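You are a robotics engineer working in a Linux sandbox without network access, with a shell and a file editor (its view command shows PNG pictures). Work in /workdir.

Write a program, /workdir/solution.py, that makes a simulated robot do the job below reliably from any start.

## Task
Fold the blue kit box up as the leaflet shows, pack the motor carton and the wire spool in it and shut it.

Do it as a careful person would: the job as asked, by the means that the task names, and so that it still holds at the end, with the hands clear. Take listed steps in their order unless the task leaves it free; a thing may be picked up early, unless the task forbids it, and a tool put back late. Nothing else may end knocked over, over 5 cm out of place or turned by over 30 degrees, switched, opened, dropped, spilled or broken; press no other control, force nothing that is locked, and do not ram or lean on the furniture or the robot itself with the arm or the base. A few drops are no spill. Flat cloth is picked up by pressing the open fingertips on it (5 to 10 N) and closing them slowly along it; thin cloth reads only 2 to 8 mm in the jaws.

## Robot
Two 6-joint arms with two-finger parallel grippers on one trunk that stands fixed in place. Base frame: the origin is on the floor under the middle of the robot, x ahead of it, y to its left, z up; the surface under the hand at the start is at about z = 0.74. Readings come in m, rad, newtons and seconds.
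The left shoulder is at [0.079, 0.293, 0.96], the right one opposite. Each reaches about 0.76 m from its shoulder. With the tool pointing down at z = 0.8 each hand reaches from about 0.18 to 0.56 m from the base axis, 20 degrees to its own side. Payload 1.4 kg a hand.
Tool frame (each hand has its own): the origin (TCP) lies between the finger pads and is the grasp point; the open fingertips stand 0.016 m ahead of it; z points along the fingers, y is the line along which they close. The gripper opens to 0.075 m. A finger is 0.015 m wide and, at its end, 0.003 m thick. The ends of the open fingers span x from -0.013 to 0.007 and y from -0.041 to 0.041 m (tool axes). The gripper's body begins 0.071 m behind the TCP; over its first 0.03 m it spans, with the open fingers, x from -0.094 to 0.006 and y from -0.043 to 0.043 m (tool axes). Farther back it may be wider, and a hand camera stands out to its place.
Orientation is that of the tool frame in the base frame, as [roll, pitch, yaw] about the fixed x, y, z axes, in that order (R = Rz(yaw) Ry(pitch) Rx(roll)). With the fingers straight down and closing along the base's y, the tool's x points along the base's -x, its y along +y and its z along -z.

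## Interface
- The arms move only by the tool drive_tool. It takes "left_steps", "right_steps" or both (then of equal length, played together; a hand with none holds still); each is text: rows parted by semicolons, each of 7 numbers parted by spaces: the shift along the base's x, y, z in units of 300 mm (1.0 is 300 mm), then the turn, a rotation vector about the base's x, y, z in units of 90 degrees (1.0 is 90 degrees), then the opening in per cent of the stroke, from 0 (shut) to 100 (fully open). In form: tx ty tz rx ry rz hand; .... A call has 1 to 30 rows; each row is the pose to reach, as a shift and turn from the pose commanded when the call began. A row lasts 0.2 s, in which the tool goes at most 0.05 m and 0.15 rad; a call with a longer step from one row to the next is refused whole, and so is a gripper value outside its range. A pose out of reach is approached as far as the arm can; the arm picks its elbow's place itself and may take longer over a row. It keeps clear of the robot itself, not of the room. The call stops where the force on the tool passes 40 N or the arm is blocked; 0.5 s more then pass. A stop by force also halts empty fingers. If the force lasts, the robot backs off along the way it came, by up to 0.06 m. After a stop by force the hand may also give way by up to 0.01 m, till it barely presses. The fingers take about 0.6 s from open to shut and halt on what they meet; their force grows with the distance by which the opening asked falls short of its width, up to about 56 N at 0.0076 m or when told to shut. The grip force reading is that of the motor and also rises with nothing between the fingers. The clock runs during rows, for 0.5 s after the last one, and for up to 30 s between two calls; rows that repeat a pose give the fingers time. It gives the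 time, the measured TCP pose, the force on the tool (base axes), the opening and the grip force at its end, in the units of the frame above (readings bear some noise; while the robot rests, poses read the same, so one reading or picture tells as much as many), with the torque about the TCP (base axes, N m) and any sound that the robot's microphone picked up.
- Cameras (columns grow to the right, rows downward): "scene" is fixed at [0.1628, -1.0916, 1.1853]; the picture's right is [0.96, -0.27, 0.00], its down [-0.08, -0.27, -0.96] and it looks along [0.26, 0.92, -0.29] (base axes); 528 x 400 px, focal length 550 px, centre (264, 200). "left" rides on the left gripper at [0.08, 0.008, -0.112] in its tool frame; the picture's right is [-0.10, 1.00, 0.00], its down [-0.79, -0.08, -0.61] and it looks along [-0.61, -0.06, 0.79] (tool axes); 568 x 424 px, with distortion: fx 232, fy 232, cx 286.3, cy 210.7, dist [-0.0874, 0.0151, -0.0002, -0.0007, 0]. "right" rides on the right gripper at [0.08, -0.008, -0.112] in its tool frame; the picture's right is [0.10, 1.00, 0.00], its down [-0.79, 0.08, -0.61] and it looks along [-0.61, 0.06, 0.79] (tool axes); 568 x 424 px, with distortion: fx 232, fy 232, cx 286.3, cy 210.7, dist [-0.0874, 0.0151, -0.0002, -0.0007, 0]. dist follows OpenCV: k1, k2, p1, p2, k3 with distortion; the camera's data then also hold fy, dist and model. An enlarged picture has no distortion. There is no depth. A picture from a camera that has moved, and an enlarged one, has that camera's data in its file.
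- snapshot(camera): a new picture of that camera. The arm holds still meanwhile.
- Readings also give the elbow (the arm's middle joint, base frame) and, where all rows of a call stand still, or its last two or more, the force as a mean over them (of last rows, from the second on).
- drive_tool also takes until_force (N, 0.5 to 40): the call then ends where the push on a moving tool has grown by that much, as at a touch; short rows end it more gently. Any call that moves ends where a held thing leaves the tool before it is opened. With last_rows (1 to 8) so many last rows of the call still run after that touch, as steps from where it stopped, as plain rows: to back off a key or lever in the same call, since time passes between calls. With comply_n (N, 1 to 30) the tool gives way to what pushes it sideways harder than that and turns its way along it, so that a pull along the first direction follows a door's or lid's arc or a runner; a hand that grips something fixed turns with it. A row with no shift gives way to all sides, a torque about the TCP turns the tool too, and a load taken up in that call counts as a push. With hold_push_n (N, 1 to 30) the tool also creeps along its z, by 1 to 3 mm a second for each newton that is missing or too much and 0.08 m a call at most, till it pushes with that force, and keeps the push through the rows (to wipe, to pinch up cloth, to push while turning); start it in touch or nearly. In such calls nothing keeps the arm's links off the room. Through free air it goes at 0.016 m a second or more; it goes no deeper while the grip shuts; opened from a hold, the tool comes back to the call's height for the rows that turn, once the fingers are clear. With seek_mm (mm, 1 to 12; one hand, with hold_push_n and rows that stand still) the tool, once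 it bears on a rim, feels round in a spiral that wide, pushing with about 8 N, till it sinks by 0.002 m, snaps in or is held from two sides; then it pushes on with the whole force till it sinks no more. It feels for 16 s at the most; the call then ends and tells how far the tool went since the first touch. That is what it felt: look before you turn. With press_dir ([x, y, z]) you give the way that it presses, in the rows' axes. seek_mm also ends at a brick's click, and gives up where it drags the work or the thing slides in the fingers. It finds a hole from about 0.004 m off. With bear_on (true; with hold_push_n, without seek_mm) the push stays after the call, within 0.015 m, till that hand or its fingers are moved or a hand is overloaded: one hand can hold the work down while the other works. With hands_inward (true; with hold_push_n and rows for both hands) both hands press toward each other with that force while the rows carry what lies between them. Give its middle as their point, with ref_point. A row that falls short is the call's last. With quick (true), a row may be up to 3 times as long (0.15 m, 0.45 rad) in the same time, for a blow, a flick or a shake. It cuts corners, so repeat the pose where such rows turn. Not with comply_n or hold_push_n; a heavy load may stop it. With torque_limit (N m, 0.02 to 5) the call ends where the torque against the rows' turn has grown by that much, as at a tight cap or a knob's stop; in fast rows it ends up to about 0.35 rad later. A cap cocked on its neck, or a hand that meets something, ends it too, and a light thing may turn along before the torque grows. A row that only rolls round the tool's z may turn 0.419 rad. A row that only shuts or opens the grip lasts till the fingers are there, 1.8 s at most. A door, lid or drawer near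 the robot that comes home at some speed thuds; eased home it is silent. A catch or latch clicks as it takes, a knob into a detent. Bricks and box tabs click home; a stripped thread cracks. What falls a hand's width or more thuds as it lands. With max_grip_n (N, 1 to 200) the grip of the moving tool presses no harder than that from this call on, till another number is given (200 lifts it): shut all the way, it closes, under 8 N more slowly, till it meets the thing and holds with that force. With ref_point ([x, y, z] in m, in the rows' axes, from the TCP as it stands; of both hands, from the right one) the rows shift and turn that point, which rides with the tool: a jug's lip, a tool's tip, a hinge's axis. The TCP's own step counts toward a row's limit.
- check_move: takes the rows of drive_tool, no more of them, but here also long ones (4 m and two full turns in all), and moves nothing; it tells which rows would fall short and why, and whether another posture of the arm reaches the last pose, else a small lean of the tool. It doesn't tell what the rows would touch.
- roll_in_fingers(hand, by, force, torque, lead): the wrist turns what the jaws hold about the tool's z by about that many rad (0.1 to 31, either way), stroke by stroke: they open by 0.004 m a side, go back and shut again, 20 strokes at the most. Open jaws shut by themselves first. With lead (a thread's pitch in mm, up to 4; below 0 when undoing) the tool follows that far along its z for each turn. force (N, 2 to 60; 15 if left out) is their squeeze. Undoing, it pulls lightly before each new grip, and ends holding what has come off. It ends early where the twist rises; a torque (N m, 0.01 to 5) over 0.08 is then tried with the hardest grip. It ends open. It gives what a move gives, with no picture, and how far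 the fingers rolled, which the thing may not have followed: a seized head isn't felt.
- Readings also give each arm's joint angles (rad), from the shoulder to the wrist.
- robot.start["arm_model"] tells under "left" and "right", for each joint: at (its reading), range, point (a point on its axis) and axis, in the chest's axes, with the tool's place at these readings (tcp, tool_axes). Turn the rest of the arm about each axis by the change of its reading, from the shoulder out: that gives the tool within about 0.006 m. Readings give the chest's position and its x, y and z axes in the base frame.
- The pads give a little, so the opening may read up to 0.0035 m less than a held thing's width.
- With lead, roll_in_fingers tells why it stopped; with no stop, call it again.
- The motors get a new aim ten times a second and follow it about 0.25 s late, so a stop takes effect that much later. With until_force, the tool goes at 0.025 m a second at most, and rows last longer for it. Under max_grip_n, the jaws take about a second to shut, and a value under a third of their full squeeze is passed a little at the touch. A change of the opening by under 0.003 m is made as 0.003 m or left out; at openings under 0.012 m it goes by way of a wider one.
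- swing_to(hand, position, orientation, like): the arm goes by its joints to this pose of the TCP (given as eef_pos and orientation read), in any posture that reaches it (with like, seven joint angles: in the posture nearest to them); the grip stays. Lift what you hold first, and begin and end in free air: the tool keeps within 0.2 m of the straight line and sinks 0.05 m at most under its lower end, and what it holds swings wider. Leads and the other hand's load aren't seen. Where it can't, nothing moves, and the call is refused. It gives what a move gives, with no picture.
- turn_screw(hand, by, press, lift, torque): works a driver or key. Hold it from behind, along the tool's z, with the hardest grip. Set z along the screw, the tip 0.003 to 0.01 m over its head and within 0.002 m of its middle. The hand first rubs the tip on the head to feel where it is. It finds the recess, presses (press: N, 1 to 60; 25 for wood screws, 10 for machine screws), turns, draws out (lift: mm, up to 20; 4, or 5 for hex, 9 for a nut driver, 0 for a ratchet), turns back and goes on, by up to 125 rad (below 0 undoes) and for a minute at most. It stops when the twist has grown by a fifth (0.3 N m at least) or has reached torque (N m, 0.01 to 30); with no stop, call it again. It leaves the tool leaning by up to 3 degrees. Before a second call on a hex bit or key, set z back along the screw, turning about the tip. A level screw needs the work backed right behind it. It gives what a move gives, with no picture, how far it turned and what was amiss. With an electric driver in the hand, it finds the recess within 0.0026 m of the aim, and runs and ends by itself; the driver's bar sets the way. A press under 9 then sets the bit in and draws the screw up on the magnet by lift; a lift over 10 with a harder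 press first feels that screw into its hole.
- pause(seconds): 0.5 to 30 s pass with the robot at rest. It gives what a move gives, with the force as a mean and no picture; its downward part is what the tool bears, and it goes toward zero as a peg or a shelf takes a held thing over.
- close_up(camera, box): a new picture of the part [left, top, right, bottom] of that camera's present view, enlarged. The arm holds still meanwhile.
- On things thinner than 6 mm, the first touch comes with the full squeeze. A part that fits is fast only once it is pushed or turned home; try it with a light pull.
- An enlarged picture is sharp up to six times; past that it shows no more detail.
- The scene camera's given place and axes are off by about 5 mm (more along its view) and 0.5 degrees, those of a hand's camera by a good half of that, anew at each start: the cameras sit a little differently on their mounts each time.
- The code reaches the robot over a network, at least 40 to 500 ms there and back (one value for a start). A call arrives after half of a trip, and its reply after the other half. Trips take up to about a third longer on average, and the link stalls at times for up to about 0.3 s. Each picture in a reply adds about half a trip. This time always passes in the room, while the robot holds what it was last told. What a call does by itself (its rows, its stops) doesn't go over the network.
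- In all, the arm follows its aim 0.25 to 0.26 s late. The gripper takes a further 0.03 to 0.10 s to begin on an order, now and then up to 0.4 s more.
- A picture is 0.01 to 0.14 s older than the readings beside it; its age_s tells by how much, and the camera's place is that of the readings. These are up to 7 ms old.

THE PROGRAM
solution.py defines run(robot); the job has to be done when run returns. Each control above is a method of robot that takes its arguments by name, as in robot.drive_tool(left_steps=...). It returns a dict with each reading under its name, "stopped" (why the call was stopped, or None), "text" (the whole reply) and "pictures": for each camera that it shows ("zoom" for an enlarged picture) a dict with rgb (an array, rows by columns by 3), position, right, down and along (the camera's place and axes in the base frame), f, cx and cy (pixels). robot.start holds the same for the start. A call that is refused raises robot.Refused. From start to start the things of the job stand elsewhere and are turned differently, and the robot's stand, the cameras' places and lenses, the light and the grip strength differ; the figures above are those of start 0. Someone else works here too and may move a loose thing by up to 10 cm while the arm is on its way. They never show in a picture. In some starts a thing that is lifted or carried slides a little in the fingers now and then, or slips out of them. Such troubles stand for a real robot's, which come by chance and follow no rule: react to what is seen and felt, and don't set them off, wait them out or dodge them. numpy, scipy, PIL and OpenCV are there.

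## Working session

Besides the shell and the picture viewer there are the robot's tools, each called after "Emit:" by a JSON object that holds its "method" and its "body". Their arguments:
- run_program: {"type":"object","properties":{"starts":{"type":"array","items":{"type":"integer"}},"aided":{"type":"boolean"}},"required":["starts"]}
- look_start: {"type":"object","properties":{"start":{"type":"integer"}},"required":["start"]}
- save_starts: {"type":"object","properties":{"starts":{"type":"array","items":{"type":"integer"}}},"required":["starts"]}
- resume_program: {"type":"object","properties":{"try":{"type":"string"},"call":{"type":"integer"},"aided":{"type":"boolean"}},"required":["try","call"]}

Start 0 reads:
time: 0.0
left_eef_pos: [0.3579, 0.1676, 0.9519]
left_orientation: [3.138, 0.002, 3.14]
left_force: [0.1, 0.0, 0.4]
left_wrist_torque: [-0.01, 0.0, 0.03]
left_finger_gap: 0.0751
left_grasp_force: 0.1
left_joint angles: [0.372, 0.368, 0.0, 1.499, 1.274, 1.574, 0.37]
left_elbow: [0.167, 0.2578, 1.2059]
right_eef_pos: [0.3263, -0.0742, 0.9514]
right_orientation: [-3.14, 0.004, -3.14]
right_force: [-1.1, 0.0, 0.3]
right_wrist_torque: [-0.04, 0.02, 0.01]
right_finger_gap: 0.0751
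right_grasp_force: 0.0
right_joint angles: [0.632, 0.435, 0.0, 1.405, 1.299, 1.574, 0.628]
right_elbow: [0.1658, -0.223, 1.199]
chest position: [-0.0001, 0.0002, 0.9602]
chest axes: [[1.0, -0.0004, 0.0], [0.0004, 1.0, 0.0], [0.0, 0.0, 1.0]]
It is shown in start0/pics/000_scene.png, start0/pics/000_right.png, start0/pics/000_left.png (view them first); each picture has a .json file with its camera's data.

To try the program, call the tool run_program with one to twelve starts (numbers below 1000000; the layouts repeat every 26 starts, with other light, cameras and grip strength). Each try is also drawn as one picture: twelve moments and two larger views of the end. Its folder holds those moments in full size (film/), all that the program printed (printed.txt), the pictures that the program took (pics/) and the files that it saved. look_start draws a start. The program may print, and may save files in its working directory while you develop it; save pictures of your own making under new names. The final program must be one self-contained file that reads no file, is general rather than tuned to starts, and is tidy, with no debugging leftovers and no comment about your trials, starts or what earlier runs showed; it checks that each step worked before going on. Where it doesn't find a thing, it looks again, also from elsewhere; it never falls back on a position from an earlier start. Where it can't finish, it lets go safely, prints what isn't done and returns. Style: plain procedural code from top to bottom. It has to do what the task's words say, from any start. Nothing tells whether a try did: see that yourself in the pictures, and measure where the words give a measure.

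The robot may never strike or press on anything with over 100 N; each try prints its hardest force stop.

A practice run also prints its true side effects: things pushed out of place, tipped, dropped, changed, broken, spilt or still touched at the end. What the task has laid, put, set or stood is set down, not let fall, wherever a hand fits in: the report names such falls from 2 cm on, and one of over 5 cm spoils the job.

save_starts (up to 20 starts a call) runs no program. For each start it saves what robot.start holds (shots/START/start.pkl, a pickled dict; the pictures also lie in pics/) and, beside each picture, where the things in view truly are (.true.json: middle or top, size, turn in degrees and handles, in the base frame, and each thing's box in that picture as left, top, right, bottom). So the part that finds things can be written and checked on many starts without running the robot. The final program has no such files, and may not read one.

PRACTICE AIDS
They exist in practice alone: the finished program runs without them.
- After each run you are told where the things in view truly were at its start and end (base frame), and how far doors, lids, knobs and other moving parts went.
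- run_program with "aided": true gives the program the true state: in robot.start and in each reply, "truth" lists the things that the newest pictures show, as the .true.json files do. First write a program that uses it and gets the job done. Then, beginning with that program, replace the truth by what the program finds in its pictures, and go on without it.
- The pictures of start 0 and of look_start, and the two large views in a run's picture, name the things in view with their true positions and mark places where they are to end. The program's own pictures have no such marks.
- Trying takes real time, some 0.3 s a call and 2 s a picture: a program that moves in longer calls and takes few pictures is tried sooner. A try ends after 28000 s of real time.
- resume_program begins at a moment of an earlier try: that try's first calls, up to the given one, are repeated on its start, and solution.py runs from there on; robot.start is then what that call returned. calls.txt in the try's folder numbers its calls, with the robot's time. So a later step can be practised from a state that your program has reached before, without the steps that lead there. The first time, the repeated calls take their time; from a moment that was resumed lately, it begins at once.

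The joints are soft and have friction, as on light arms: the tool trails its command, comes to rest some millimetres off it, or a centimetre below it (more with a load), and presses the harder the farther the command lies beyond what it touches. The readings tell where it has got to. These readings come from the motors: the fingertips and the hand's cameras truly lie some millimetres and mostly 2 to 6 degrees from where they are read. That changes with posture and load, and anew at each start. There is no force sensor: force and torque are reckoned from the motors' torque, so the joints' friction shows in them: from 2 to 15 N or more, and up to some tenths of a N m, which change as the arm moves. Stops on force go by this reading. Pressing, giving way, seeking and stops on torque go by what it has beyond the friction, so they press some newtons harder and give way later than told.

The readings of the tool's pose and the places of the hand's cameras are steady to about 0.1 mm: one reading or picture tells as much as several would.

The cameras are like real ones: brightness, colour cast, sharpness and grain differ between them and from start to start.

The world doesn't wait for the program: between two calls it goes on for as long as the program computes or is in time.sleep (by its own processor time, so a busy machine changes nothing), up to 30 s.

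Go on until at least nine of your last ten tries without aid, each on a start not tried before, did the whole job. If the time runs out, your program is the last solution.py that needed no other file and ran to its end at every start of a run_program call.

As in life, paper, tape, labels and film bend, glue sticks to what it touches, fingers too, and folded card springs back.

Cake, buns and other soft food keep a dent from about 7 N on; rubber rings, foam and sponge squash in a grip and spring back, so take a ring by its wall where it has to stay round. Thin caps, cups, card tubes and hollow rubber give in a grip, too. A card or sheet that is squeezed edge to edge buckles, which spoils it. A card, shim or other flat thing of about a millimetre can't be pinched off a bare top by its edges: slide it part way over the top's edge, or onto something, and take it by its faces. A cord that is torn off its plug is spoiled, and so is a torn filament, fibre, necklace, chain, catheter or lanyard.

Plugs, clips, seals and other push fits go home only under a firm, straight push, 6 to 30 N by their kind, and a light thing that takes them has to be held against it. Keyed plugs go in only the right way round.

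```bash
cd /workdir; ls -laR . | head -60; cat start0/pics/*.json; nproc; free -g
```

```text
.:
total 16
drwxr-xr-x  4 agent agent 4096 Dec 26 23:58 .
drwxr-xr-x 22 root  root  4096 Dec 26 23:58 ..
drwxr-xr-x  2 agent agent 4096 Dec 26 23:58 pics
drwxr-xr-x  3 agent agent 4096 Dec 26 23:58 start0

./pics:
total 8
drwxr-xr-x 2 agent agent 4096 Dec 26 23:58 .
drwxr-xr-x 4 agent agent 4096 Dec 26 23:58 ..

./start0:
total 12
drwxr-xr-x 3 agent agent 4096 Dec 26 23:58 .
drwxr-xr-x 4 agent agent 4096 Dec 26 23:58 ..
drwxr-xr-x 2 agent agent 4096 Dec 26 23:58 pics

./start0/pics:
total 1088
drwxr-xr-x 2 agent agent   4096 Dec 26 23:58 .
drwxr-xr-x 3 agent agent   4096 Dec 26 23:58 ..
-rw-r--r-- 1 agent agent    276 Jan  1  1970 000_left.json
-rw-r--r-- 1 agent agent 377037 Jan  1  1970 000_left.png
-rw-r--r-- 1 agent agent    280 Jan  1  1970 000_right.json
-rw-r--r-- 1 agent agent 332902 Jan  1  1970 000_right.png
-rw-r--r-- 1 agent agent    199 Jan  1  1970 000_scene.json
-rw-r--r-- 1 agent agent 376177 Jan  1  1970 000_scene.png
{"position": [0.2778, 0.1751, 1.063], "right": [0.1002, 0.9949, 0.0045], "down": [0.7863, -0.082, 0.6124], "along": [0.6097, -0.058, -0.7905], "f": 232.0, "cx": 286.3, "cy": 210.7, "fy": 232.0, "dist": [-0.0874, 0.0151, -0.0002, -0.0007, 0], "model": "radial", "age_s": 0.038}{"position": [0.2452, -0.0816, 1.0628], "right": [-0.0991, 0.9951, -0.0016], "down": [0.7849, 0.0792, 0.6145], "along": [0.6116, 0.0597, -0.7889], "f": 232.0, "cx": 286.3, "cy": 210.7, "fy": 232.0, "dist": [-0.0874, 0.0151, -0.0002, -0.0007, 0], "model": "radial", "age_s": 0.046}{"position": [0.1628, -1.0916, 1.1853], "right": [0.9616, -0.2745, 0.0], "down": [-0.0785, -0.2748, -0.9583], "along": [0.2631, 0.9215, -0.2858], "f": 549.5, "cx": 264.0, "cy": 200.0, "age_s": 0.058}2
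               total        used        free      shared  buff/cache   available
Mem:               3           0           3           0           0           3
Swap:              0           0           0
```

View /workdir/start0/pics/000_scene.png

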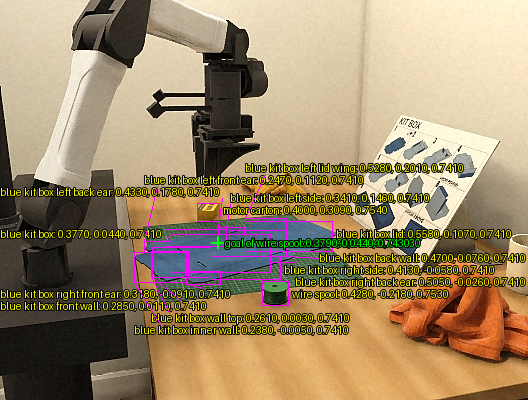

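View /workdir/start0/pics/000_right.png

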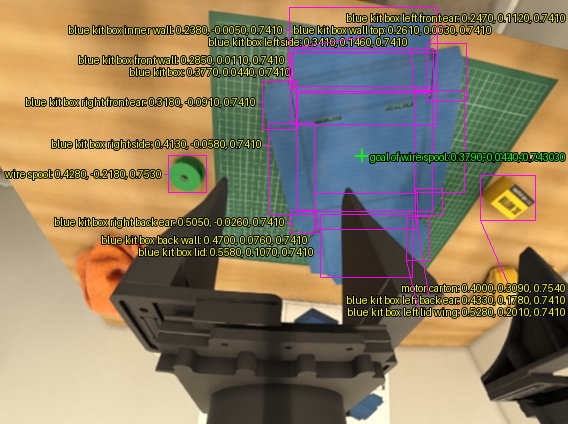

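View /workdir/start0/pics/000_left.png

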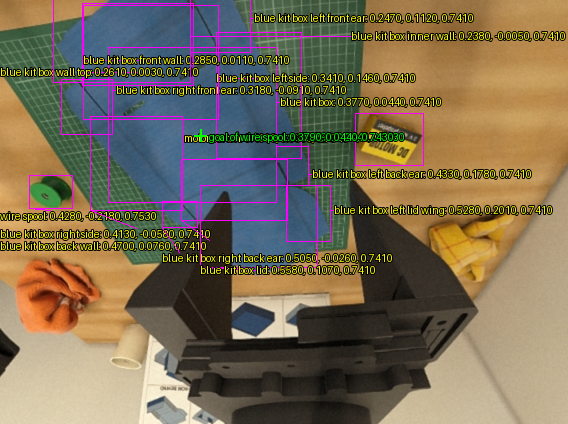

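Emit:
{"method": "save_starts", "body": {"starts": [0,1,2,3,4,5,6,7,8,9,10,11,12,13,14,15,16,17,18,19]}}

```text
shots/0: start.pkl, pics/000_scene.true.json, pics/000_right.true.json, pics/000_left.true.json
shots/1: start.pkl, pics/000_scene.true.json, pics/000_right.true.json, pics/000_left.true.json
shots/2: start.pkl, pics/000_scene.true.json, pics/000_right.true.json, pics/000_left.true.json
shots/3: start.pkl, pics/000_scene.true.json, pics/000_right.true.json, pics/000_left.true.json
shots/4: start.pkl, pics/000_scene.true.json, pics/000_right.true.json, pics/000_left.true.json
shots/5: start.pkl, pics/000_scene.true.json, pics/000_right.true.json, pics/000_left.true.json
shots/6: start.pkl, pics/000_scene.true.json, pics/000_right.true.json, pics/000_left.true.json
shots/7: start.pkl, pics/000_scene.true.json, pics/000_right.true.json, pics/000_left.true.json
shots/8: start.pkl, pics/000_scene.true.json, pics/000_right.true.json, pics/000_left.true.json
shots/9: start.pkl, pics/000_scene.true.json, pics/000_right.true.json, pics/000_left.true.json
shots/10: start.pkl, pics/000_scene.true.json, pics/000_right.true.json, pics/000_left.true.json
shots/11: start.pkl, pics/000_scene.true.json, pics/000_right.true.json, pics/000_left.true.json
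shots/12: start.pkl, pics/000_scene.true.json, pics/000_right.true.json, pics/000_left.true.json
shots/13: start.pkl, pics/000_scene.true.json, pics/000_right.true.json, pics/000_left.true.json
shots/14: start.pkl, pics/000_scene.true.json, pics/000_right.true.json, pics/000_left.true.json
shots/15: start.pkl, pics/000_scene.true.json, pics/000_right.true.json, pics/000_left.true.json
shots/16: start.pkl, pics/000_scene.true.json, pics/000_right.true.json, pics/000_left.true.json
shots/17: start.pkl, pics/000_scene.true.json, pics/000_right.true.json, pics/000_left.true.json
shots/18: start.pkl, pics/000_scene.true.json, pics/000_right.true.json, pics/000_left.true.json
shots/19: start.pkl, pics/000_scene.true.json, pics/000_right.true.json, pics/000_left.true.json
```

Emit:
{"method": "save_starts", "body": {"starts": [20,21,22,23,24,25]}}

```text
shots/20: start.pkl, pics/000_scene.true.json, pics/000_right.true.json, pics/000_left.true.json
shots/21: start.pkl, pics/000_scene.true.json, pics/000_right.true.json, pics/000_left.true.json
shots/22: start.pkl, pics/000_scene.true.json, pics/000_right.true.json, pics/000_left.true.json
shots/23: start.pkl, pics/000_scene.true.json, pics/000_right.true.json, pics/000_left.true.json
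shots/24: start.pkl, pics/000_scene.true.json, pics/000_right.true.json, pics/000_left.true.json
shots/25: start.pkl, pics/000_scene.true.json, pics/000_right.true.json, pics/000_left.true.json
```

```bash
cd /workdir; ls shots/0 shots/0/pics; cat shots/0/pics/000_scene.true.json; echo; python3 -c "
import pickle
d=pickle.load(open('shots/0/start.pkl','rb'))
for k,v in d.items():
    if k!='pictures': print(k, v)
for k,v in d['pictures'].items(): print(k, {a:(b if a!='rgb' else b.shape) for a,b in v.items()})
"; python3 --version; pip list 2>/dev/null
```

```text
shots/0:
pics
start.pkl

shots/0/pics:
000_left.json
000_left.png
000_left.true.json
000_right.json
000_right.png
000_right.true.json
000_scene.json
000_scene.png
000_scene.true.json
{"time_s": 0.0, "things": [{"name": "blue kit box", "centre": [0.377, 0.044, 0.741], "size": [0.173, 0.153, 0.003], "yaw": -71.0, "tilt": 0, "foot_top_z": [0.74, 0.743], "box": [171, 234, 270, 272]}, {"name": "motor carton", "centre": [0.4, 0.309, 0.754], "size": [0.07, 0.045, 0.028], "yaw": -112.0, "tilt": 0, "foot_top_z": [0.74, 0.768], "box": [197, 203, 219, 221]}, {"name": "blue kit box inside", "top": [0.379, 0.044, 0.743], "size": [0.146, 0.116], "yaw": -71.0}, {"name": "wire spool", "centre": [0.428, -0.218, 0.753], "size": [0.048, 0.048, 0.026], "yaw": -105.0, "tilt": 0, "foot_top_z": [0.74, 0.766], "box": [262, 281, 288, 305]}, {"name": "blue kit box right front ear", "centre": [0.318, -0.091, 0.741], "handles": [[0.297, -0.094, 0.741]], "moves": "turns", "axis": [-0.33, 0.94, 0.0], "pivot": [0.344, -0.083, 0.741], "now": -0.0, "shut_open": [90.0, 0.0], "box": [186, 271, 220, 284]}, {"name": "blue kit box left side", "centre": [0.341, 0.146, 0.741], "moves": "turns", "axis": [0.94, 0.33, 0.0], "pivot": [0.349, 0.125, 0.741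], "now": 0.0, "shut_open": [90.0, 0.0], "box": [165, 229, 226, 246]}, {"name": "blue kit box left back ear", "centre": [0.433, 0.178, 0.741], "handles": [[0.453, 0.176, 0.741]], "moves": "turns", "axis": [0.33, -0.94, 0.0], "pivot": [0.41, 0.171, 0.741], "now": 0.0, "shut_open": [90.0, 0.0], "box": [218, 227, 244, 234]}, {"name": "blue kit box right side", "centre": [0.413, -0.058, 0.741], "moves": "turns", "axis": [-0.94, -0.33, 0.0], "pivot": [0.406, -0.038, 0.741], "now": 0.0, "shut_open": [90.0, 0.0], "box": [211, 256, 280, 279]}, {"name": "blue kit box front wall", "centre": [0.285, 0.011, 0.741], "moves": "turns", "axis": [-0.33, 0.94, 0.0], "pivot": [0.305, 0.018, 0.741], "now": -0.0, "shut_open": [90.0, 0.0], "box": [152, 247, 209, 277]}, {"name": "blue kit box wall top", "centre": [0.261, 0.003, 0.741], "moves": "turns", "axis": [-0.33, 0.94, 0.0], "pivot": [0.264, 0.004, 0.741], "now": -0.0, "shut_open": [90.0, 0.0], "box": [151, 251, 188, 277]}, {"name": "blue kit box inner wall", "centre": [0.238, -0.005, 0.741], "handles": [[0.226, -0.01, 0.741]], "moves": "turns", "axis": [-0.33, 0.94, 0.0], "pivot": [0.258, 0.002, 0.741], "now": 0.0, "shut_open": [90.0, 0.0], "box": [134, 252, 186, 282]}, {"name": "blue kit box left front ear", "centre": [0.247, 0.112, 0.741], "handles": [[0.23, 0.097, 0.741]], "moves": "turns", "axis": [-0.33, 0.94, 0.0], "pivot": [0.272, 0.122, 0.741], "now": -0.0, "shut_open": [90.0, 0.0], "box": [144, 241, 171, 252]}, {"name": "blue kit box back wall", "centre": [0.47, 0.076, 0.741], "moves": "turns", "axis": [0.33, -0.94, 0.0], "pivot": [0.45, 0.069, 0.741], "now": -0.0, "shut_open": [90.0, 0.0], "box": [229, 230, 286, 256]}, {"name": "blue kit box left lid wing", "centre": [0.528, 0.201, 0.741], "handles": [[0.533, 0.214, 0.741]], "moves":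 "turns", "axis": [0.94, 0.33, 0.0], "pivot": [0.531, 0.185, 0.741], "now": 0.0, "shut_open": [90.0, 0.0], "box": [245, 218, 286, 230]}, {"name": "blue kit box right back ear", "centre": [0.505, -0.026, 0.741], "handles": [[0.521, -0.016, 0.741]], "moves": "turns", "axis": [0.33, -0.94, 0.0], "pivot": [0.482, -0.034, 0.741], "now": 0.0, "shut_open": [90.0, 0.0], "box": [270, 251, 295, 262]}, {"name": "blue kit box lid", "centre": [0.558, 0.107, 0.741], "moves": "turns", "axis": [0.33, -0.94, 0.0], "pivot": [0.49, 0.084, 0.741], "now": 0.0, "shut_open": [90.0, 0.0], "box": [245, 221, 332, 251]}]}
stopped None
text time: 0.0
left_eef_pos: [0.3579, 0.1676, 0.9519]
left_orientation: [3.138, 0.002, 3.14]
left_force: [0.1, 0.0, 0.4]
left_wrist_torque: [-0.01, 0.0, 0.03]
left_finger_gap: 0.0751
left_grasp_force: 0.1
left_joint angles: [0.372, 0.368, 0.0, 1.499, 1.274, 1.574, 0.37]
left_elbow: [0.167, 0.2578, 1.2059]
right_eef_pos: [0.3263, -0.0742, 0.9514]
right_orientation: [-3.14, 0.004, -3.14]
right_force: [-1.1, 0.0, 0.3]
right_wrist_torque: [-0.04, 0.02, 0.01]
right_finger_gap: 0.0751
right_grasp_force: 0.0
right_joint angles: [0.632, 0.435, 0.0, 1.405, 1.299, 1.574, 0.628]
right_elbow: [0.1658, -0.223, 1.199]
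chest position: [-0.0001, 0.0002, 0.9602]
chest axes: [[1.0, -0.0004, 0.0], [0.0004, 1.0, 0.0], [0.0, 0.0, 1.0]]
time 0.0
left_eef_pos [0.3579, 0.1676, 0.9519]
left_orientation [3.138, 0.002, 3.14]
left_force [0.1, 0.0, 0.4]
left_wrist_torque [-0.01, 0.0, 0.03]
left_finger_gap 0.0751
left_grasp_force 0.1
left_joint angles [0.372, 0.368, 0.0, 1.499, 1.274, 1.574, 0.37]
left_elbow [0.167, 0.2578, 1.2059]
right_eef_pos [0.3263, -0.0742, 0.9514]
right_orientation [-3.14, 0.004, -3.14]
right_force [-1.1, 0.0, 0.3]
right_wrist_torque [-0.04, 0.02, 0.01]
right_finger_gap 0.0751
right_grasp_force 0.0
right_joint angles [0.632, 0.435, 0.0, 1.405, 1.299, 1.574, 0.628]
right_elbow [0.1658, -0.223, 1.199]
chest position [-0.0001, 0.0002, 0.9602]
chest axes [[1.0, -0.0004, 0.0], [0.0004, 1.0, 0.0], [0.0, 0.0, 1.0]]
arm_model {'left': {'at': [0.37141, 0.36739, 0.0, 1.49941, 1.27479, 1.57481, 0.36966], 'range': [[-2.58309, 3.01942], [-1.53589, 2.05949], [0.0, 0.0], [0.03491, 3.05433], [-1.53589, 1.53589], [0.03491, 3.10669], [-2.05949, 2.05949]], 'point': [[0.06, 0.3, -0.0409], [0.0786, 0.2927, 0.0], [0.0786, 0.2927, 0.0], [0.167, 0.2583, 0.2464], [0.4017, 0.1669, 0.2323], [0.4385, 0.1526, 0.1583], [0.4017, 0.1671, 0.123]], 'axis': [[0.0, 0.0, -1.0], [0.3629, 0.9318, 0.0], [0.0, 0.0, 0.0], [0.3629, 0.9318, 0.0], [0.3629, 0.9318, 0.0], [0.9318, -0.3629, 0.0], [-0.0014, -0.0037, 1.0]], 'slides': [False, False, False, False, False, False, False], 'tcp': [0.3579, 0.1676, -0.0081], 'tool_axes': [[-1.0, 0.0017, -0.0014], [0.0017, 1.0, 0.0037], [0.0014, 0.0037, -1.0]]}, 'right': {'at': [0.63129, 0.43529, 0.0, 1.40569, 1.29905, 1.57446, 0.62867], 'range': [[-2.58309, 3.01942], [-1.53589, 2.05949], [0.0, 0.0], [0.03491, 3.05433], [-1.53589, 1.53589], [0.03491, 3.10669], [-2.05949, 2.05949]], 'point':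 [[0.06, -0.3, -0.0409], [0.0761, -0.2882, 0.0], [0.0761, -0.2882, 0.0], [0.166, -0.2225, 0.2394], [0.3695, -0.0737, 0.2318], [0.4015, -0.0503, 0.1579], [0.3698, -0.0737, 0.1225]], 'axis': [[0.0, 0.0, 1.0], [-0.5902, 0.8072, 0.0], [0.0, 0.0, 0.0], [-0.5902, 0.8072, 0.0], [-0.5902, 0.8072, 0.0], [-0.8072, -0.5902, -0.0016], [0.0034, -0.002, -1.0]], 'slides': [False, False, False, False, False, False, False], 'tcp': [0.3262, -0.0741, -0.0086], 'tool_axes': [[-1.0, -0.0027, -0.0034], [-0.0027, 1.0, -0.002], [0.0034, -0.002, -1.0]]}}
scene {'position': array([ 0.1628, -1.0916,  1.1853]), 'right': array([ 0.9616, -0.2745,  0.    ]), 'down': array([-0.0785, -0.2748, -0.9583]), 'along': array([ 0.2631,  0.9215, -0.2858]), 'f': 549.5, 'cx': 264.0, 'cy': 200.0, 'age_s': 0.058, 'rgb': (400, 528, 3)}
right {'position': array([ 0.2452, -0.0816,  1.0628]), 'right': array([-0.0991,  0.9951, -0.0016]), 'down': array([0.7849, 0.0792, 0.6145]), 'along': array([ 0.6116,  0.0597, -0.7889]), 'f': 232.0, 'cx': 286.3, 'cy': 210.7, 'fy': 232.0, 'dist': array([-0.0874,  0.0151, -0.0002, -0.0007,  0.    ]), 'model': 'radial', 'age_s': 0.046, 'rgb': (424, 568, 3)}
left {'position': array([0.2778, 0.1751, 1.063 ]), 'right': array([0.1002, 0.9949, 0.0045]), 'down': array([ 0.7863, -0.082 ,  0.6124]), 'along': array([ 0.6097, -0.058 , -0.7905]), 'f': 232.0, 'cx': 286.3, 'cy': 210.7, 'fy': 232.0, 'dist': array([-0.0874,  0.0151, -0.0002, -0.0007,  0.    ]), 'model': 'radial', 'age_s': 0.038, 'rgb': (424, 568, 3)}
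Python 3.13.15
```

```bash
cd /workdir; cat > solution.py <<'E'
def run(robot):
    r = robot.close_up(camera="scene", box=[370,100,520,240])
    print(r['text'])
    r = robot.close_up(camera="scene", box=[395,110,505,175])
    r = robot.close_up(camera="scene", box=[380,160,490,230])
    r = robot.close_up(camera="scene", box=[120,180,350,320])
    r = robot.close_up(camera="right", box=[220,0,500,290])
    r = robot.close_up(camera="left", box=[40,0,360,260])
    print(r.keys())
E
```

```text
(no output)
```

Emit:
{"method": "run_program", "body": {"starts": [0], "aided": true}}

```text
start 0: the program ran to its end; ended at 1 s after 6 calls; force stops 0; side effects: none; picture: runs/003_start0/film.png
truly, at the start (base frame, m): blue kit box middle [0.377, 0.044, 0.741], turned -71.0 degrees; motor carton middle [0.4, 0.309, 0.754], turned -112.0 degrees; blue kit box inside top [0.379, 0.044, 0.743], turned -71.0 degrees; wire spool middle [0.428, -0.218, 0.753], turned -105.0 degrees; blue kit box right front ear middle [0.318, -0.091, 0.741], turned to -0.0 degrees (shut 90.0, open 0.0); blue kit box left side middle [0.341, 0.146, 0.741], turned to 0.0 degrees (shut 90.0, open 0.0); blue kit box left back ear middle [0.433, 0.178, 0.741], turned to 0.0 degrees (shut 90.0, open 0.0); blue kit box right side middle [0.413, -0.058, 0.741], turned to 0.0 degrees (shut 90.0, open 0.0); blue kit box front wall middle [0.285, 0.011, 0.741], turned to -0.0 degrees (shut 90.0, open 0.0); blue kit box wall top middle [0.261, 0.003, 0.741], turned to -0.0 degrees (shut 90.0, open 0.0); blue kit box inner wall middle [0.238, -0.005, 0.741], turned to 0.0 degrees (shut 90.0, open 0.0); blue kit box left front ear middle [0.247, 0.112, 0.741], turned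 to -0.0 degrees (shut 90.0, open 0.0); blue kit box back wall middle [0.47, 0.076, 0.741], turned to -0.0 degrees (shut 90.0, open 0.0); blue kit box left lid wing middle [0.528, 0.201, 0.741], turned to 0.0 degrees (shut 90.0, open 0.0); blue kit box right back ear middle [0.505, -0.026, 0.741], turned to 0.0 degrees (shut 90.0, open 0.0); blue kit box lid middle [0.558, 0.107, 0.741], turned to 0.0 degrees (shut 90.0, open 0.0)
truly, at the end (base frame, m): blue kit box middle [0.377, 0.044, 0.741], turned -71.0 degrees; motor carton middle [0.4, 0.309, 0.754], turned -112.0 degrees; blue kit box inside top [0.379, 0.044, 0.743], turned -71.0 degrees; wire spool middle [0.428, -0.218, 0.753], turned -105.0 degrees; blue kit box right front ear middle [0.318, -0.091, 0.741], turned to -0.0 degrees (shut 90.0, open 0.0); blue kit box left side middle [0.341, 0.146, 0.741], turned to 0.0 degrees (shut 90.0, open 0.0); blue kit box left back ear middle [0.433, 0.178, 0.741], turned to 0.0 degrees (shut 90.0, open 0.0); blue kit box right side middle [0.413, -0.058, 0.741], turned to 0.0 degrees (shut 90.0, open 0.0); blue kit box front wall middle [0.285, 0.011, 0.741], turned to -0.0 degrees (shut 90.0, open 0.0); blue kit box wall top middle [0.261, 0.003, 0.741], turned to -0.0 degrees (shut 90.0, open 0.0); blue kit box inner wall middle [0.238, -0.005, 0.741], turned to 0.0 degrees (shut 90.0, open 0.0); blue kit box left front ear middle [0.247, 0.112, 0.741], turned to -0.0 degrees (shut 90.0, open 0.0); blue kit box back wall middle [0.47, 0.076, 0.741], turned to -0.0 degrees (shut 90.0, open 0.0); blue kit box left lid wing middle [0.528, 0.201, 0.741], turned to 0.0 degrees (shut 90.0, open 0.0); blue kit box right back ear middle [0.505, -0.026, 0.741], turned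 to 0.0 degrees (shut 90.0, open 0.0); blue kit box lid middle [0.558, 0.107, 0.741], turned to 0.0 degrees (shut 90.0, open 0.0)
truly, parts that move: blue kit box right front ear turns from 90 (shut) to 0 (open) degrees: -0 at the start, -0 to -0 on the way, -0 at the end; blue kit box left side turns from 90 (shut) to 0 (open) degrees: 0 at the start, 0 to 0 on the way, 0 at the end; blue kit box left back ear turns from 90 (shut) to 0 (open) degrees: 0 at the start, 0 to 0 on the way, 0 at the end; blue kit box right side turns from 90 (shut) to 0 (open) degrees: 0 at the start, 0 to 0 on the way, 0 at the end; blue kit box front wall turns from 90 (shut) to 0 (open) degrees: -0 at the start, -0 to -0 on the way, -0 at the end; blue kit box wall top turns from 90 (shut) to 0 (open) degrees: -0 at the start, -0 to -0 on the way, -0 at the end; blue kit box inner wall turns from 90 (shut) to 0 (open) degrees: 0 at the start, 0 to 0 on the way, 0 at the end; blue kit box left front ear turns from 90 (shut) to 0 (open) degrees: -0 at the start, -0 to -0 on the way, -0 at the end
2.86 times; it has an f, cx and cy of its own
dict_keys(['stopped', 'text', '1.43 times; it has an f, cx and cy of its own', 'truth', 'pictures'])
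```

```bash
cd /workdir; ls -R runs/003_start0; cat runs/003_start0/printed.txt; cat runs/003_start0/calls.txt
```

```text
runs/003_start0:
calls.txt
film
film.png
pics
printed.txt
solution.py

runs/003_start0/film:
00_0s.png
01_0s.png
02_0s.png
03_0s.png
04_0s.png
05_0s.png
06_1s.png
07_1s.png
08_1s.png
09_1s.png
10_1s.png
11_1s.png

runs/003_start0/pics:
000_left.json
000_left.png
000_right.json
000_right.png
000_scene.json
000_scene.png
001_zoom.json
001_zoom.png
002_zoom.json
002_zoom.png
003_zoom.json
003_zoom.png
004_zoom.json
004_zoom.png
005_zoom.json
005_zoom.png
006_zoom.json
006_zoom.png
2.86 times; it has an f, cx and cy of its own
dict_keys(['stopped', 'text', '1.43 times; it has an f, cx and cy of its own', 'truth', 'pictures'])
1 0.1 s close_up
2 0.3 s close_up
3 0.5 s close_up
4 0.6 s close_up
5 0.8 s close_up
6 1.0 s close_up
```

View /workdir/runs/003_start0/pics/001_zoom.png

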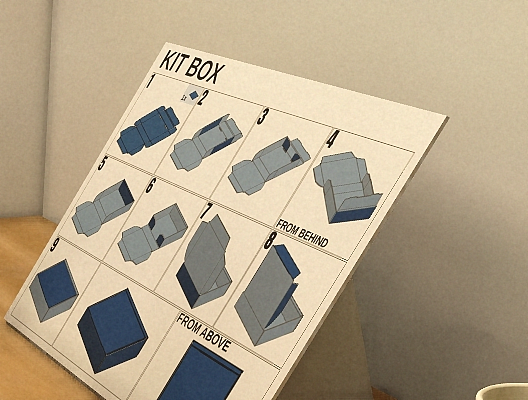

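View /workdir/runs/003_start0/pics/004_zoom.png

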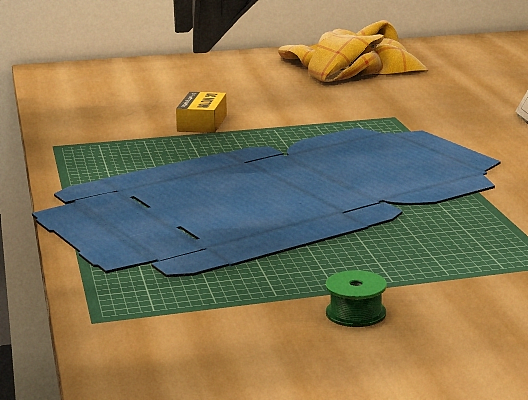

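View /workdir/runs/003_start0/pics/005_zoom.png

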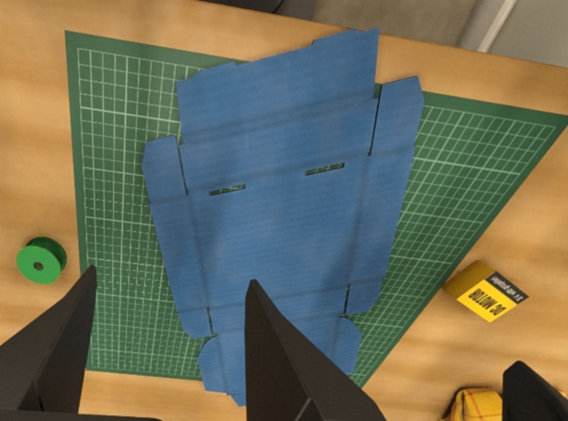

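View /workdir/runs/003_start0/film.png

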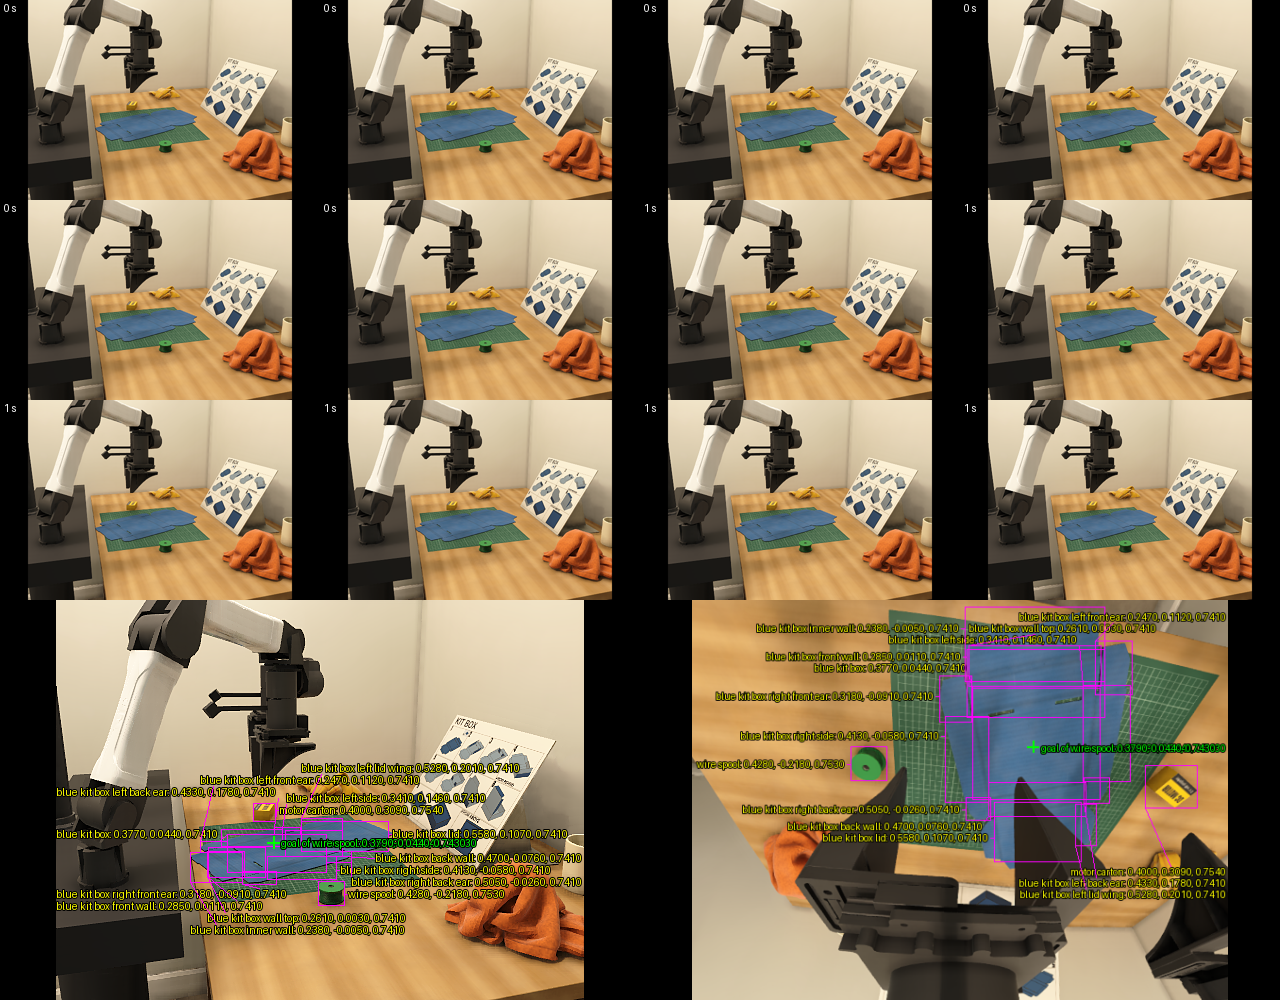

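```bash
cd /workdir; cat > solution.py <<'E'
import numpy as np
def rows(d, r, g, n):
    d=np.array(d)/0.3; r=np.array(r)/90
    return ";".join(" ".join("%.5f"%v for v in list(d*(i+1)/n)+list(r*(i+1)/n)+[g]) for i in range(n))
def run(robot):
    r = robot.drive_tool(right_steps=rows([0.25,0.05,0.06],[0,-60,0],100,12))
    print(r['text']); print(r.keys()); print(r['pictures'].keys())
    print(r['truth'])
    r = robot.snapshot(camera="right")
    print(r['text']); print(r.keys())
    r = robot.close_up(camera="right", box=[150,20,420,230])
    r = robot.snapshot(camera="scene")
    r = robot.pause(seconds=0.5)
    print(r['text']); print(r.keys())
    r = robot.check_move(right_steps=rows([0.25,0.05,0.06],[0,-60,0],100,12))
    print(r)
E
```

```text
(no output)
```

Emit:
{"method": "run_program", "body": {"starts": [0], "aided": true}}

```text
start 0: the program ran to its end; ended at 5 s after 6 calls; force stops 0; side effects: none; picture: runs/004_start0/film.png
truly, at the start (base frame, m): blue kit box middle [0.377, 0.044, 0.741], turned -71.0 degrees; motor carton middle [0.4, 0.309, 0.754], turned -112.0 degrees; blue kit box inside top [0.379, 0.044, 0.743], turned -71.0 degrees; wire spool middle [0.428, -0.218, 0.753], turned -105.0 degrees; blue kit box right front ear middle [0.318, -0.091, 0.741], turned to -0.0 degrees (shut 90.0, open 0.0); blue kit box left side middle [0.341, 0.146, 0.741], turned to 0.0 degrees (shut 90.0, open 0.0); blue kit box left back ear middle [0.433, 0.178, 0.741], turned to 0.0 degrees (shut 90.0, open 0.0); blue kit box right side middle [0.413, -0.058, 0.741], turned to 0.0 degrees (shut 90.0, open 0.0); blue kit box front wall middle [0.285, 0.011, 0.741], turned to -0.0 degrees (shut 90.0, open 0.0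); blue kit box wall top middle [0.261, 0.003, 0.741], turned to -0.0 degrees (shut 90.0, open 0.0); blue kit box inner wall middle [0.238, -0.005, 0.741], turned to 0.0 degrees (shut 90.0, open 0.0); blue kit box left front ear middle [0.247, 0.112, 0.741], turned to -0.0 degrees (shut 90.0, open 0.0); blue kit box back wall middle [0.47, 0.076, 0.741], turned to -0.0 degrees (shut 90.0, open 0.0); blue kit box left lid wing middle [0.528, 0.201, 0.741], turned to 0.0 degrees (shut 90.0, open 0.0); blue kit box right back ear middle [0.505, -0.026, 0.741], turned to 0.0 degrees (shut 90.0, open 0.0); blue kit box lid middle [0.558, 0.107, 0.741], turned to 0.0 degrees (shut 90.0, open 0.0)
truly, at the end (base frame, m): blue kit box middle [0.377, 0.044, 0.741], turned -71.0 degrees; motor carton middle [0.4, 0.309, 0.754], turned -112.0 degrees; blue kit box inside top [0.379, 0.044, 0.743], turned -71.0 degrees; wire spool middle [0.428, -0.218, 0.753], turned -105.0 degrees; blue kit box left side middle [0.341, 0.146, 0.741], turned to 0.0 degrees (shut 90.0, open 0.0); blue kit box left back ear middle [0.433, 0.178, 0.741], turned to 0.0 degrees (shut 90.0, open 0.0); blue kit box left front ear middle [0.247, 0.112, 0.741], turned to -0.0 degrees (shut 90.0, open 0.0); blue kit box back wall middle [0.47, 0.076, 0.741], turned to -0.0 degrees (shut 90.0, open 0.0); blue kit box right lid wing middle [0.593, 0.016, 0.741], turned to 0.0 degrees (shut 90.0, open 0.0); blue kit box left lid wing middle [0.528, 0.201, 0.741], turned to 0.0 degrees (shut 90.0, open 0.0); blue kit box right back ear middle [0.505, -0.026, 0.741], turned to 0.0 degrees (shut 90.0, open 0.0); blue kit box front wall middle [0.285, 0.011, 0.741], turned to -0.0 degrees (shut 90.0, open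 0.0); blue kit box wall top middle [0.261, 0.003, 0.741], turned to -0.0 degrees (shut 90.0, open 0.0); blue kit box lid middle [0.558, 0.107, 0.741], turned to 0.0 degrees (shut 90.0, open 0.0); blue kit box inner wall middle [0.238, -0.005, 0.741], turned to 0.0 degrees (shut 90.0, open 0.0); blue kit box right side middle [0.413, -0.058, 0.741], turned to 0.0 degrees (shut 90.0, open 0.0)
truly, parts that move: blue kit box right front ear turns from 90 (shut) to 0 (open) degrees: -0 at the start, -0 to -0 on the way, -0 at the end; blue kit box left side turns from 90 (shut) to 0 (open) degrees: 0 at the start, 0 to 0 on the way, 0 at the end; blue kit box left back ear turns from 90 (shut) to 0 (open) degrees: 0 at the start, 0 to 0 on the way, 0 at the end; blue kit box right side turns from 90 (shut) to 0 (open) degrees: 0 at the start, 0 to 0 on the way, 0 at the end; blue kit box front wall turns from 90 (shut) to 0 (open) degrees: -0 at the start, -0 to -0 on the way, -0 at the end; blue kit box wall top turns from 90 (shut) to 0 (open) degrees: -0 at the start, -0 to -0 on the way, -0 at the end; blue kit box inner wall turns from 90 (shut) to 0 (open) degrees: 0 at the start, 0 to 0 on the way, 0 at the end; blue kit box left front ear turns from 90 (shut) to 0 (open) degrees: -0 at the start, -0 to -0 on the way, -0 at the end
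top_z': [0.74, 0.766]}, {'name': 'blue kit box left side', 'centre': [0.341, 0.146, 0.741], 'moves': 'turns', 'axis': [0.94, 0.33, 0.0], 'pivot': [0.349, 0.125, 0.741], 'now': 0.0, 'shut_open': [90.0, 0.0]}, {'name': 'blue kit box left back ear', 'centre': [0.433, 0.178, 0.741], 'handles': [[0.453, 0.176, 0.741]], 'moves': 'turns', 'axis': [0.33, -0.94, 0.0], 'pivot': [0.41, 0.171, 0.741], 'now': 0.0, 'shut_open': [90.0, 0.0]}, {'name': 'blue kit box left front ear', 'centre': [0.247, 0.112, 0.741], 'handles': [[0.23, 0.097, 0.741]], 'moves': 'turns', 'axis': [-0.33, 0.94, 0.0], 'pivot': [0.272, 0.122, 0.741], 'now': -0.0, 'shut_open': [90.0, 0.0]}, {'name': 'blue kit box back wall', 'centre': [0.47, 0.076, 0.741], 'moves': 'turns', 'axis': [0.33, -0.94, 0.0], 'pivot': [0.45, 0.069, 0.741], 'now': -0.0, 'shut_open': [90.0, 0.0]}, {'name': 'blue kit box right lid wing', 'centre': [0.593, 0.016, 0.741], 'handles': [[0.605, 0.009, 0.741]], 'moves': 'turns', 'axis': [-0.94, -0.33, 0.0], 'pivot': [0.585, 0.03, 0.741], 'now': 0.0, 'shut_open': [90.0, 0.0]}, {'name': 'blue kit box left lid wing', 'centre': [0.528, 0.201, 0.741], 'handles': [[0.533, 0.214, 0.741]], 'moves': 'turns', 'axis': [0.94, 0.33, 0.0], 'pivot': [0.531, 0.185, 0.741], 'now': 0.0, 'shut_open': [90.0, 0.0]}, {'name': 'blue kit box right back ear', 'centre': [0.505, -0.026, 0.741], 'handles': [[0.521, -0.016, 0.741]], 'moves': 'turns', 'axis': [0.33, -0.94, 0.0], 'pivot': [0.482, -0.034, 0.741], 'now': 0.0, 'shut_open': [90.0, 0.0]}, {'name': 'blue kit box front wall', 'centre': [0.285, 0.011, 0.741], 'moves': 'turns', 'axis': [-0.33, 0.94, 0.0], 'pivot': [0.305, 0.018, 0.741], 'now': -0.0, 'shut_open': [90.0, 0.0]}, {'name': 'blue kit box wall top', 'centre': [0.261, 0.003, 0.741], 'moves': 'turns', 'axis':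 [-0.33, 0.94, 0.0], 'pivot': [0.264, 0.004, 0.741], 'now': -0.0, 'shut_open': [90.0, 0.0]}, {'name': 'blue kit box lid', 'centre': [0.558, 0.107, 0.741], 'moves': 'turns', 'axis': [0.33, -0.94, 0.0], 'pivot': [0.49, 0.084, 0.741], 'now': 0.0, 'shut_open': [90.0, 0.0]}, {'name': 'blue kit box inner wall', 'centre': [0.238, -0.005, 0.741], 'handles': [[0.226, -0.01, 0.741]], 'moves': 'turns', 'axis': [-0.33, 0.94, 0.0], 'pivot': [0.258, 0.002, 0.741], 'now': 0.0, 'shut_open': [90.0, 0.0]}, {'name': 'blue kit box right side', 'centre': [0.413, -0.058, 0.741], 'moves': 'turns', 'axis': [-0.94, -0.33, 0.0], 'pivot': [0.406, -0.038, 0.741], 'now': 0.0, 'shut_open': [90.0, 0.0]}], 'pictures': {}}
```

```bash
cd /workdir; cut -c1-600 runs/004_start0/printed.txt; ls runs/004_start0/pics
```

```text
time: 3.0
left_eef_pos: [0.3579, 0.1679, 0.952]
left_orientation: [3.138, 0.002, 3.14]
left_force: [-0.3, -0.1, 0.1]
left_wrist_torque: [0.0, 0.01, 0.0]
left_finger_gap: 0.0751
left_grasp_force: 0.0
left_joint angles: [0.37, 0.367, 0.0, 1.499, 1.274, 1.574, 0.37]
left_elbow: [0.167, 0.2578, 1.2059]
right_eef_pos: [0.5731, -0.0224, 1.011]
right_orientation: [3.14, 1.044, -3.14]
right_force: [1.7, 1.8, 0.4]
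right_wrist_torque: [0.06, 0.06, 0.04]
right_finger_gap: 0.0751
right_grasp_force: 0.0
right_joint angles: [0.616, 0.592, 0.0, 1.234, 0.363, 2.091, 0.34]
right_elbow: [0.1962, -0.2029, 1.1789]
right joints allow a turn about the tool's z of: [1.745, -2.443]
chest position: [-0.0001, 0.0002, 0.9602]
chest axes: [[1.0, 0.0, 0.0], [0.0, 1.0, 0.0], [0.0, 0.0, 1.0]]
dict_keys(['stopped', 'text', 'time', 'left_eef_pos', 'left_orientation', 'left_force', 'left_wrist_torque', 'left_finger_gap', 'left_grasp_force', 'left_joint angles', 'left_elbow', 'right_eef_pos', 'right_orientation', 'right_force', 'right_wrist_torque', 'right_finger_gap', 'right_grasp_force', 'right_joint angles', 'right_elbow', "right joints allow a turn about the tool's z of", 'chest position', 'chest axes', 'truth', 'pictures'])
dict_keys([])
[{'name': 'blue kit box', 'centre': [0.377, 0.044, 0.741], 'size': [0.173, 0.153, 0.003], 'yaw': -71.0, 'tilt': 0, 'foot_top_z': [0.74, 0.743]}, {'name': 'motor carton', 'centre': [0.4, 0.309, 0.754], 'size': [0.07, 0.045, 0.028], 'yaw': -112.0, 'tilt': 0, 'foot_top_z': [0.74, 0.768]}, {'name': 'blue kit box inside', 'top': [0.379, 0.044, 0.743], 'size': [0.146, 0.116], 'yaw': -71.0}, {'name': 'wire spool', 'centre': [0.428, -0.218, 0.753], 'size': [0.048, 0.048, 0.026], 'yaw': -105.0, 'tilt': 0, 'foot_top_z': [0.74, 0.766]}, {'name': 'blue kit box left side', 'centre': [0.341, 0.146, 0.741], 
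taken
dict_keys(['stopped', 'text', 'taken', 'truth', 'pictures'])
time: 4.7
left_eef_pos: [0.3579, 0.1678, 0.9519]
left_orientation: [3.138, 0.002, 3.14]
left_force: [0.1, -0.5, 0.5]
left_mean force: [-0.33, 0.22, 0.1]
left_wrist_torque: [0.0, 0.0, 0.0]
left_finger_gap: 0.0751
left_grasp_force: 0.0
left_joint angles: [0.372, 0.368, 0.0, 1.499, 1.274, 1.574, 0.37]
left_elbow: [0.167, 0.2578, 1.2059]
right_eef_pos: [0.5742, -0.0237, 1.0117]
right_orientation: [3.14, 1.045, -3.142]
right_force: [0.2, -1.2, 0.1]
right_mean force: [-1.26, -0.75, -0.07]
right_wrist_torque: [0.01, 0.02, 0.04]
right_finger_gap: 0.0751
right_grasp_force: 0.0
right_joint angles: [0.613, 0.592, 0.0, 1.234, 0.361, 2.091, 0.339]
right_elbow: [0.1971, -0.2039, 1.1791]
chest position: [-0.0001, 0.0002, 0.9602]
chest axes: [[1.0, 0.0, 0.0], [0.0, 1.0, 0.0], [0.0, 0.0, 1.0]]
dict_keys(['stopped', 'text', 'time', 'left_eef_pos', 'left_orientation', 'left_force', 'left_mean force', 'left_wrist_torque', 'left_finger_gap', 'left_grasp_force', 'left_joint angles', 'left_elbow', 'right_eef_pos', 'right_orientation', 'right_force', 'right_mean force', 'right_wrist_torque', 'right_finger_gap', 'right_grasp_force', 'right_joint angles', 'right_elbow', 'chest position', 'chest axes', 'truth', 'pictures'])
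{'stopped': None, 'text': 'right hand would fall short: row 9, 10, 11, 12 (row 9: the arm is stretched; short by 0.017 m and 0.07 rad; no clear posture reaches the last pose from here)', 'right hand would fall short': 'row 9, 10, 11, 12 (row 9: the arm is stretched; short by 0.017 m and 0.07 rad; no clear posture reaches the last pose from here)', 'truth': [{'name': 'blue kit box', 'centre': [0.377, 0.044, 0.741], 'size': [0.173, 0.153, 0.003], 'yaw': -71.0, 'tilt': 0, 'foot_top_z': [0.74, 0.743]}, {'name': 'motor carton', 'centre': [0.4, 0.309, 0.754], 'size': [0.07, 0.045, 0.028], 'yaw': -11
000_left.json
000_left.png
000_right.json
000_right.png
000_scene.json
000_scene.png
002_right.json
002_right.png
003_zoom.json
003_zoom.png
004_scene.json
004_scene.png
```

View /workdir/runs/004_start0/pics/002_right.png

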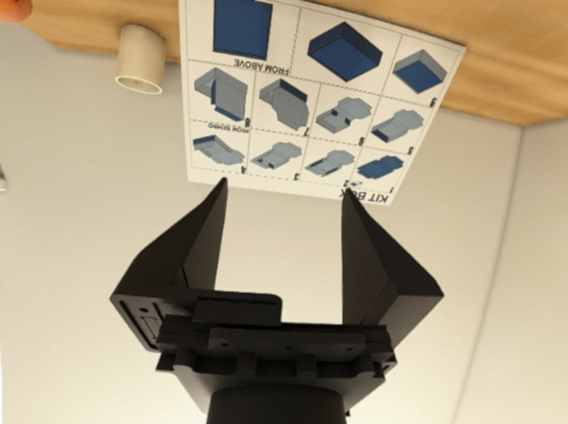

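```bash
cd /workdir; python3 -c "
import cv2
a=cv2.imread('runs/004_start0/pics/003_zoom.png'); a=cv2.rotate(a,cv2.ROTATE_180); cv2.imwrite('pics/a.png',cv2.resize(a,None,fx=2,fy=2,interpolation=cv2.INTER_CUBIC))"
```

```text
(no output)
```

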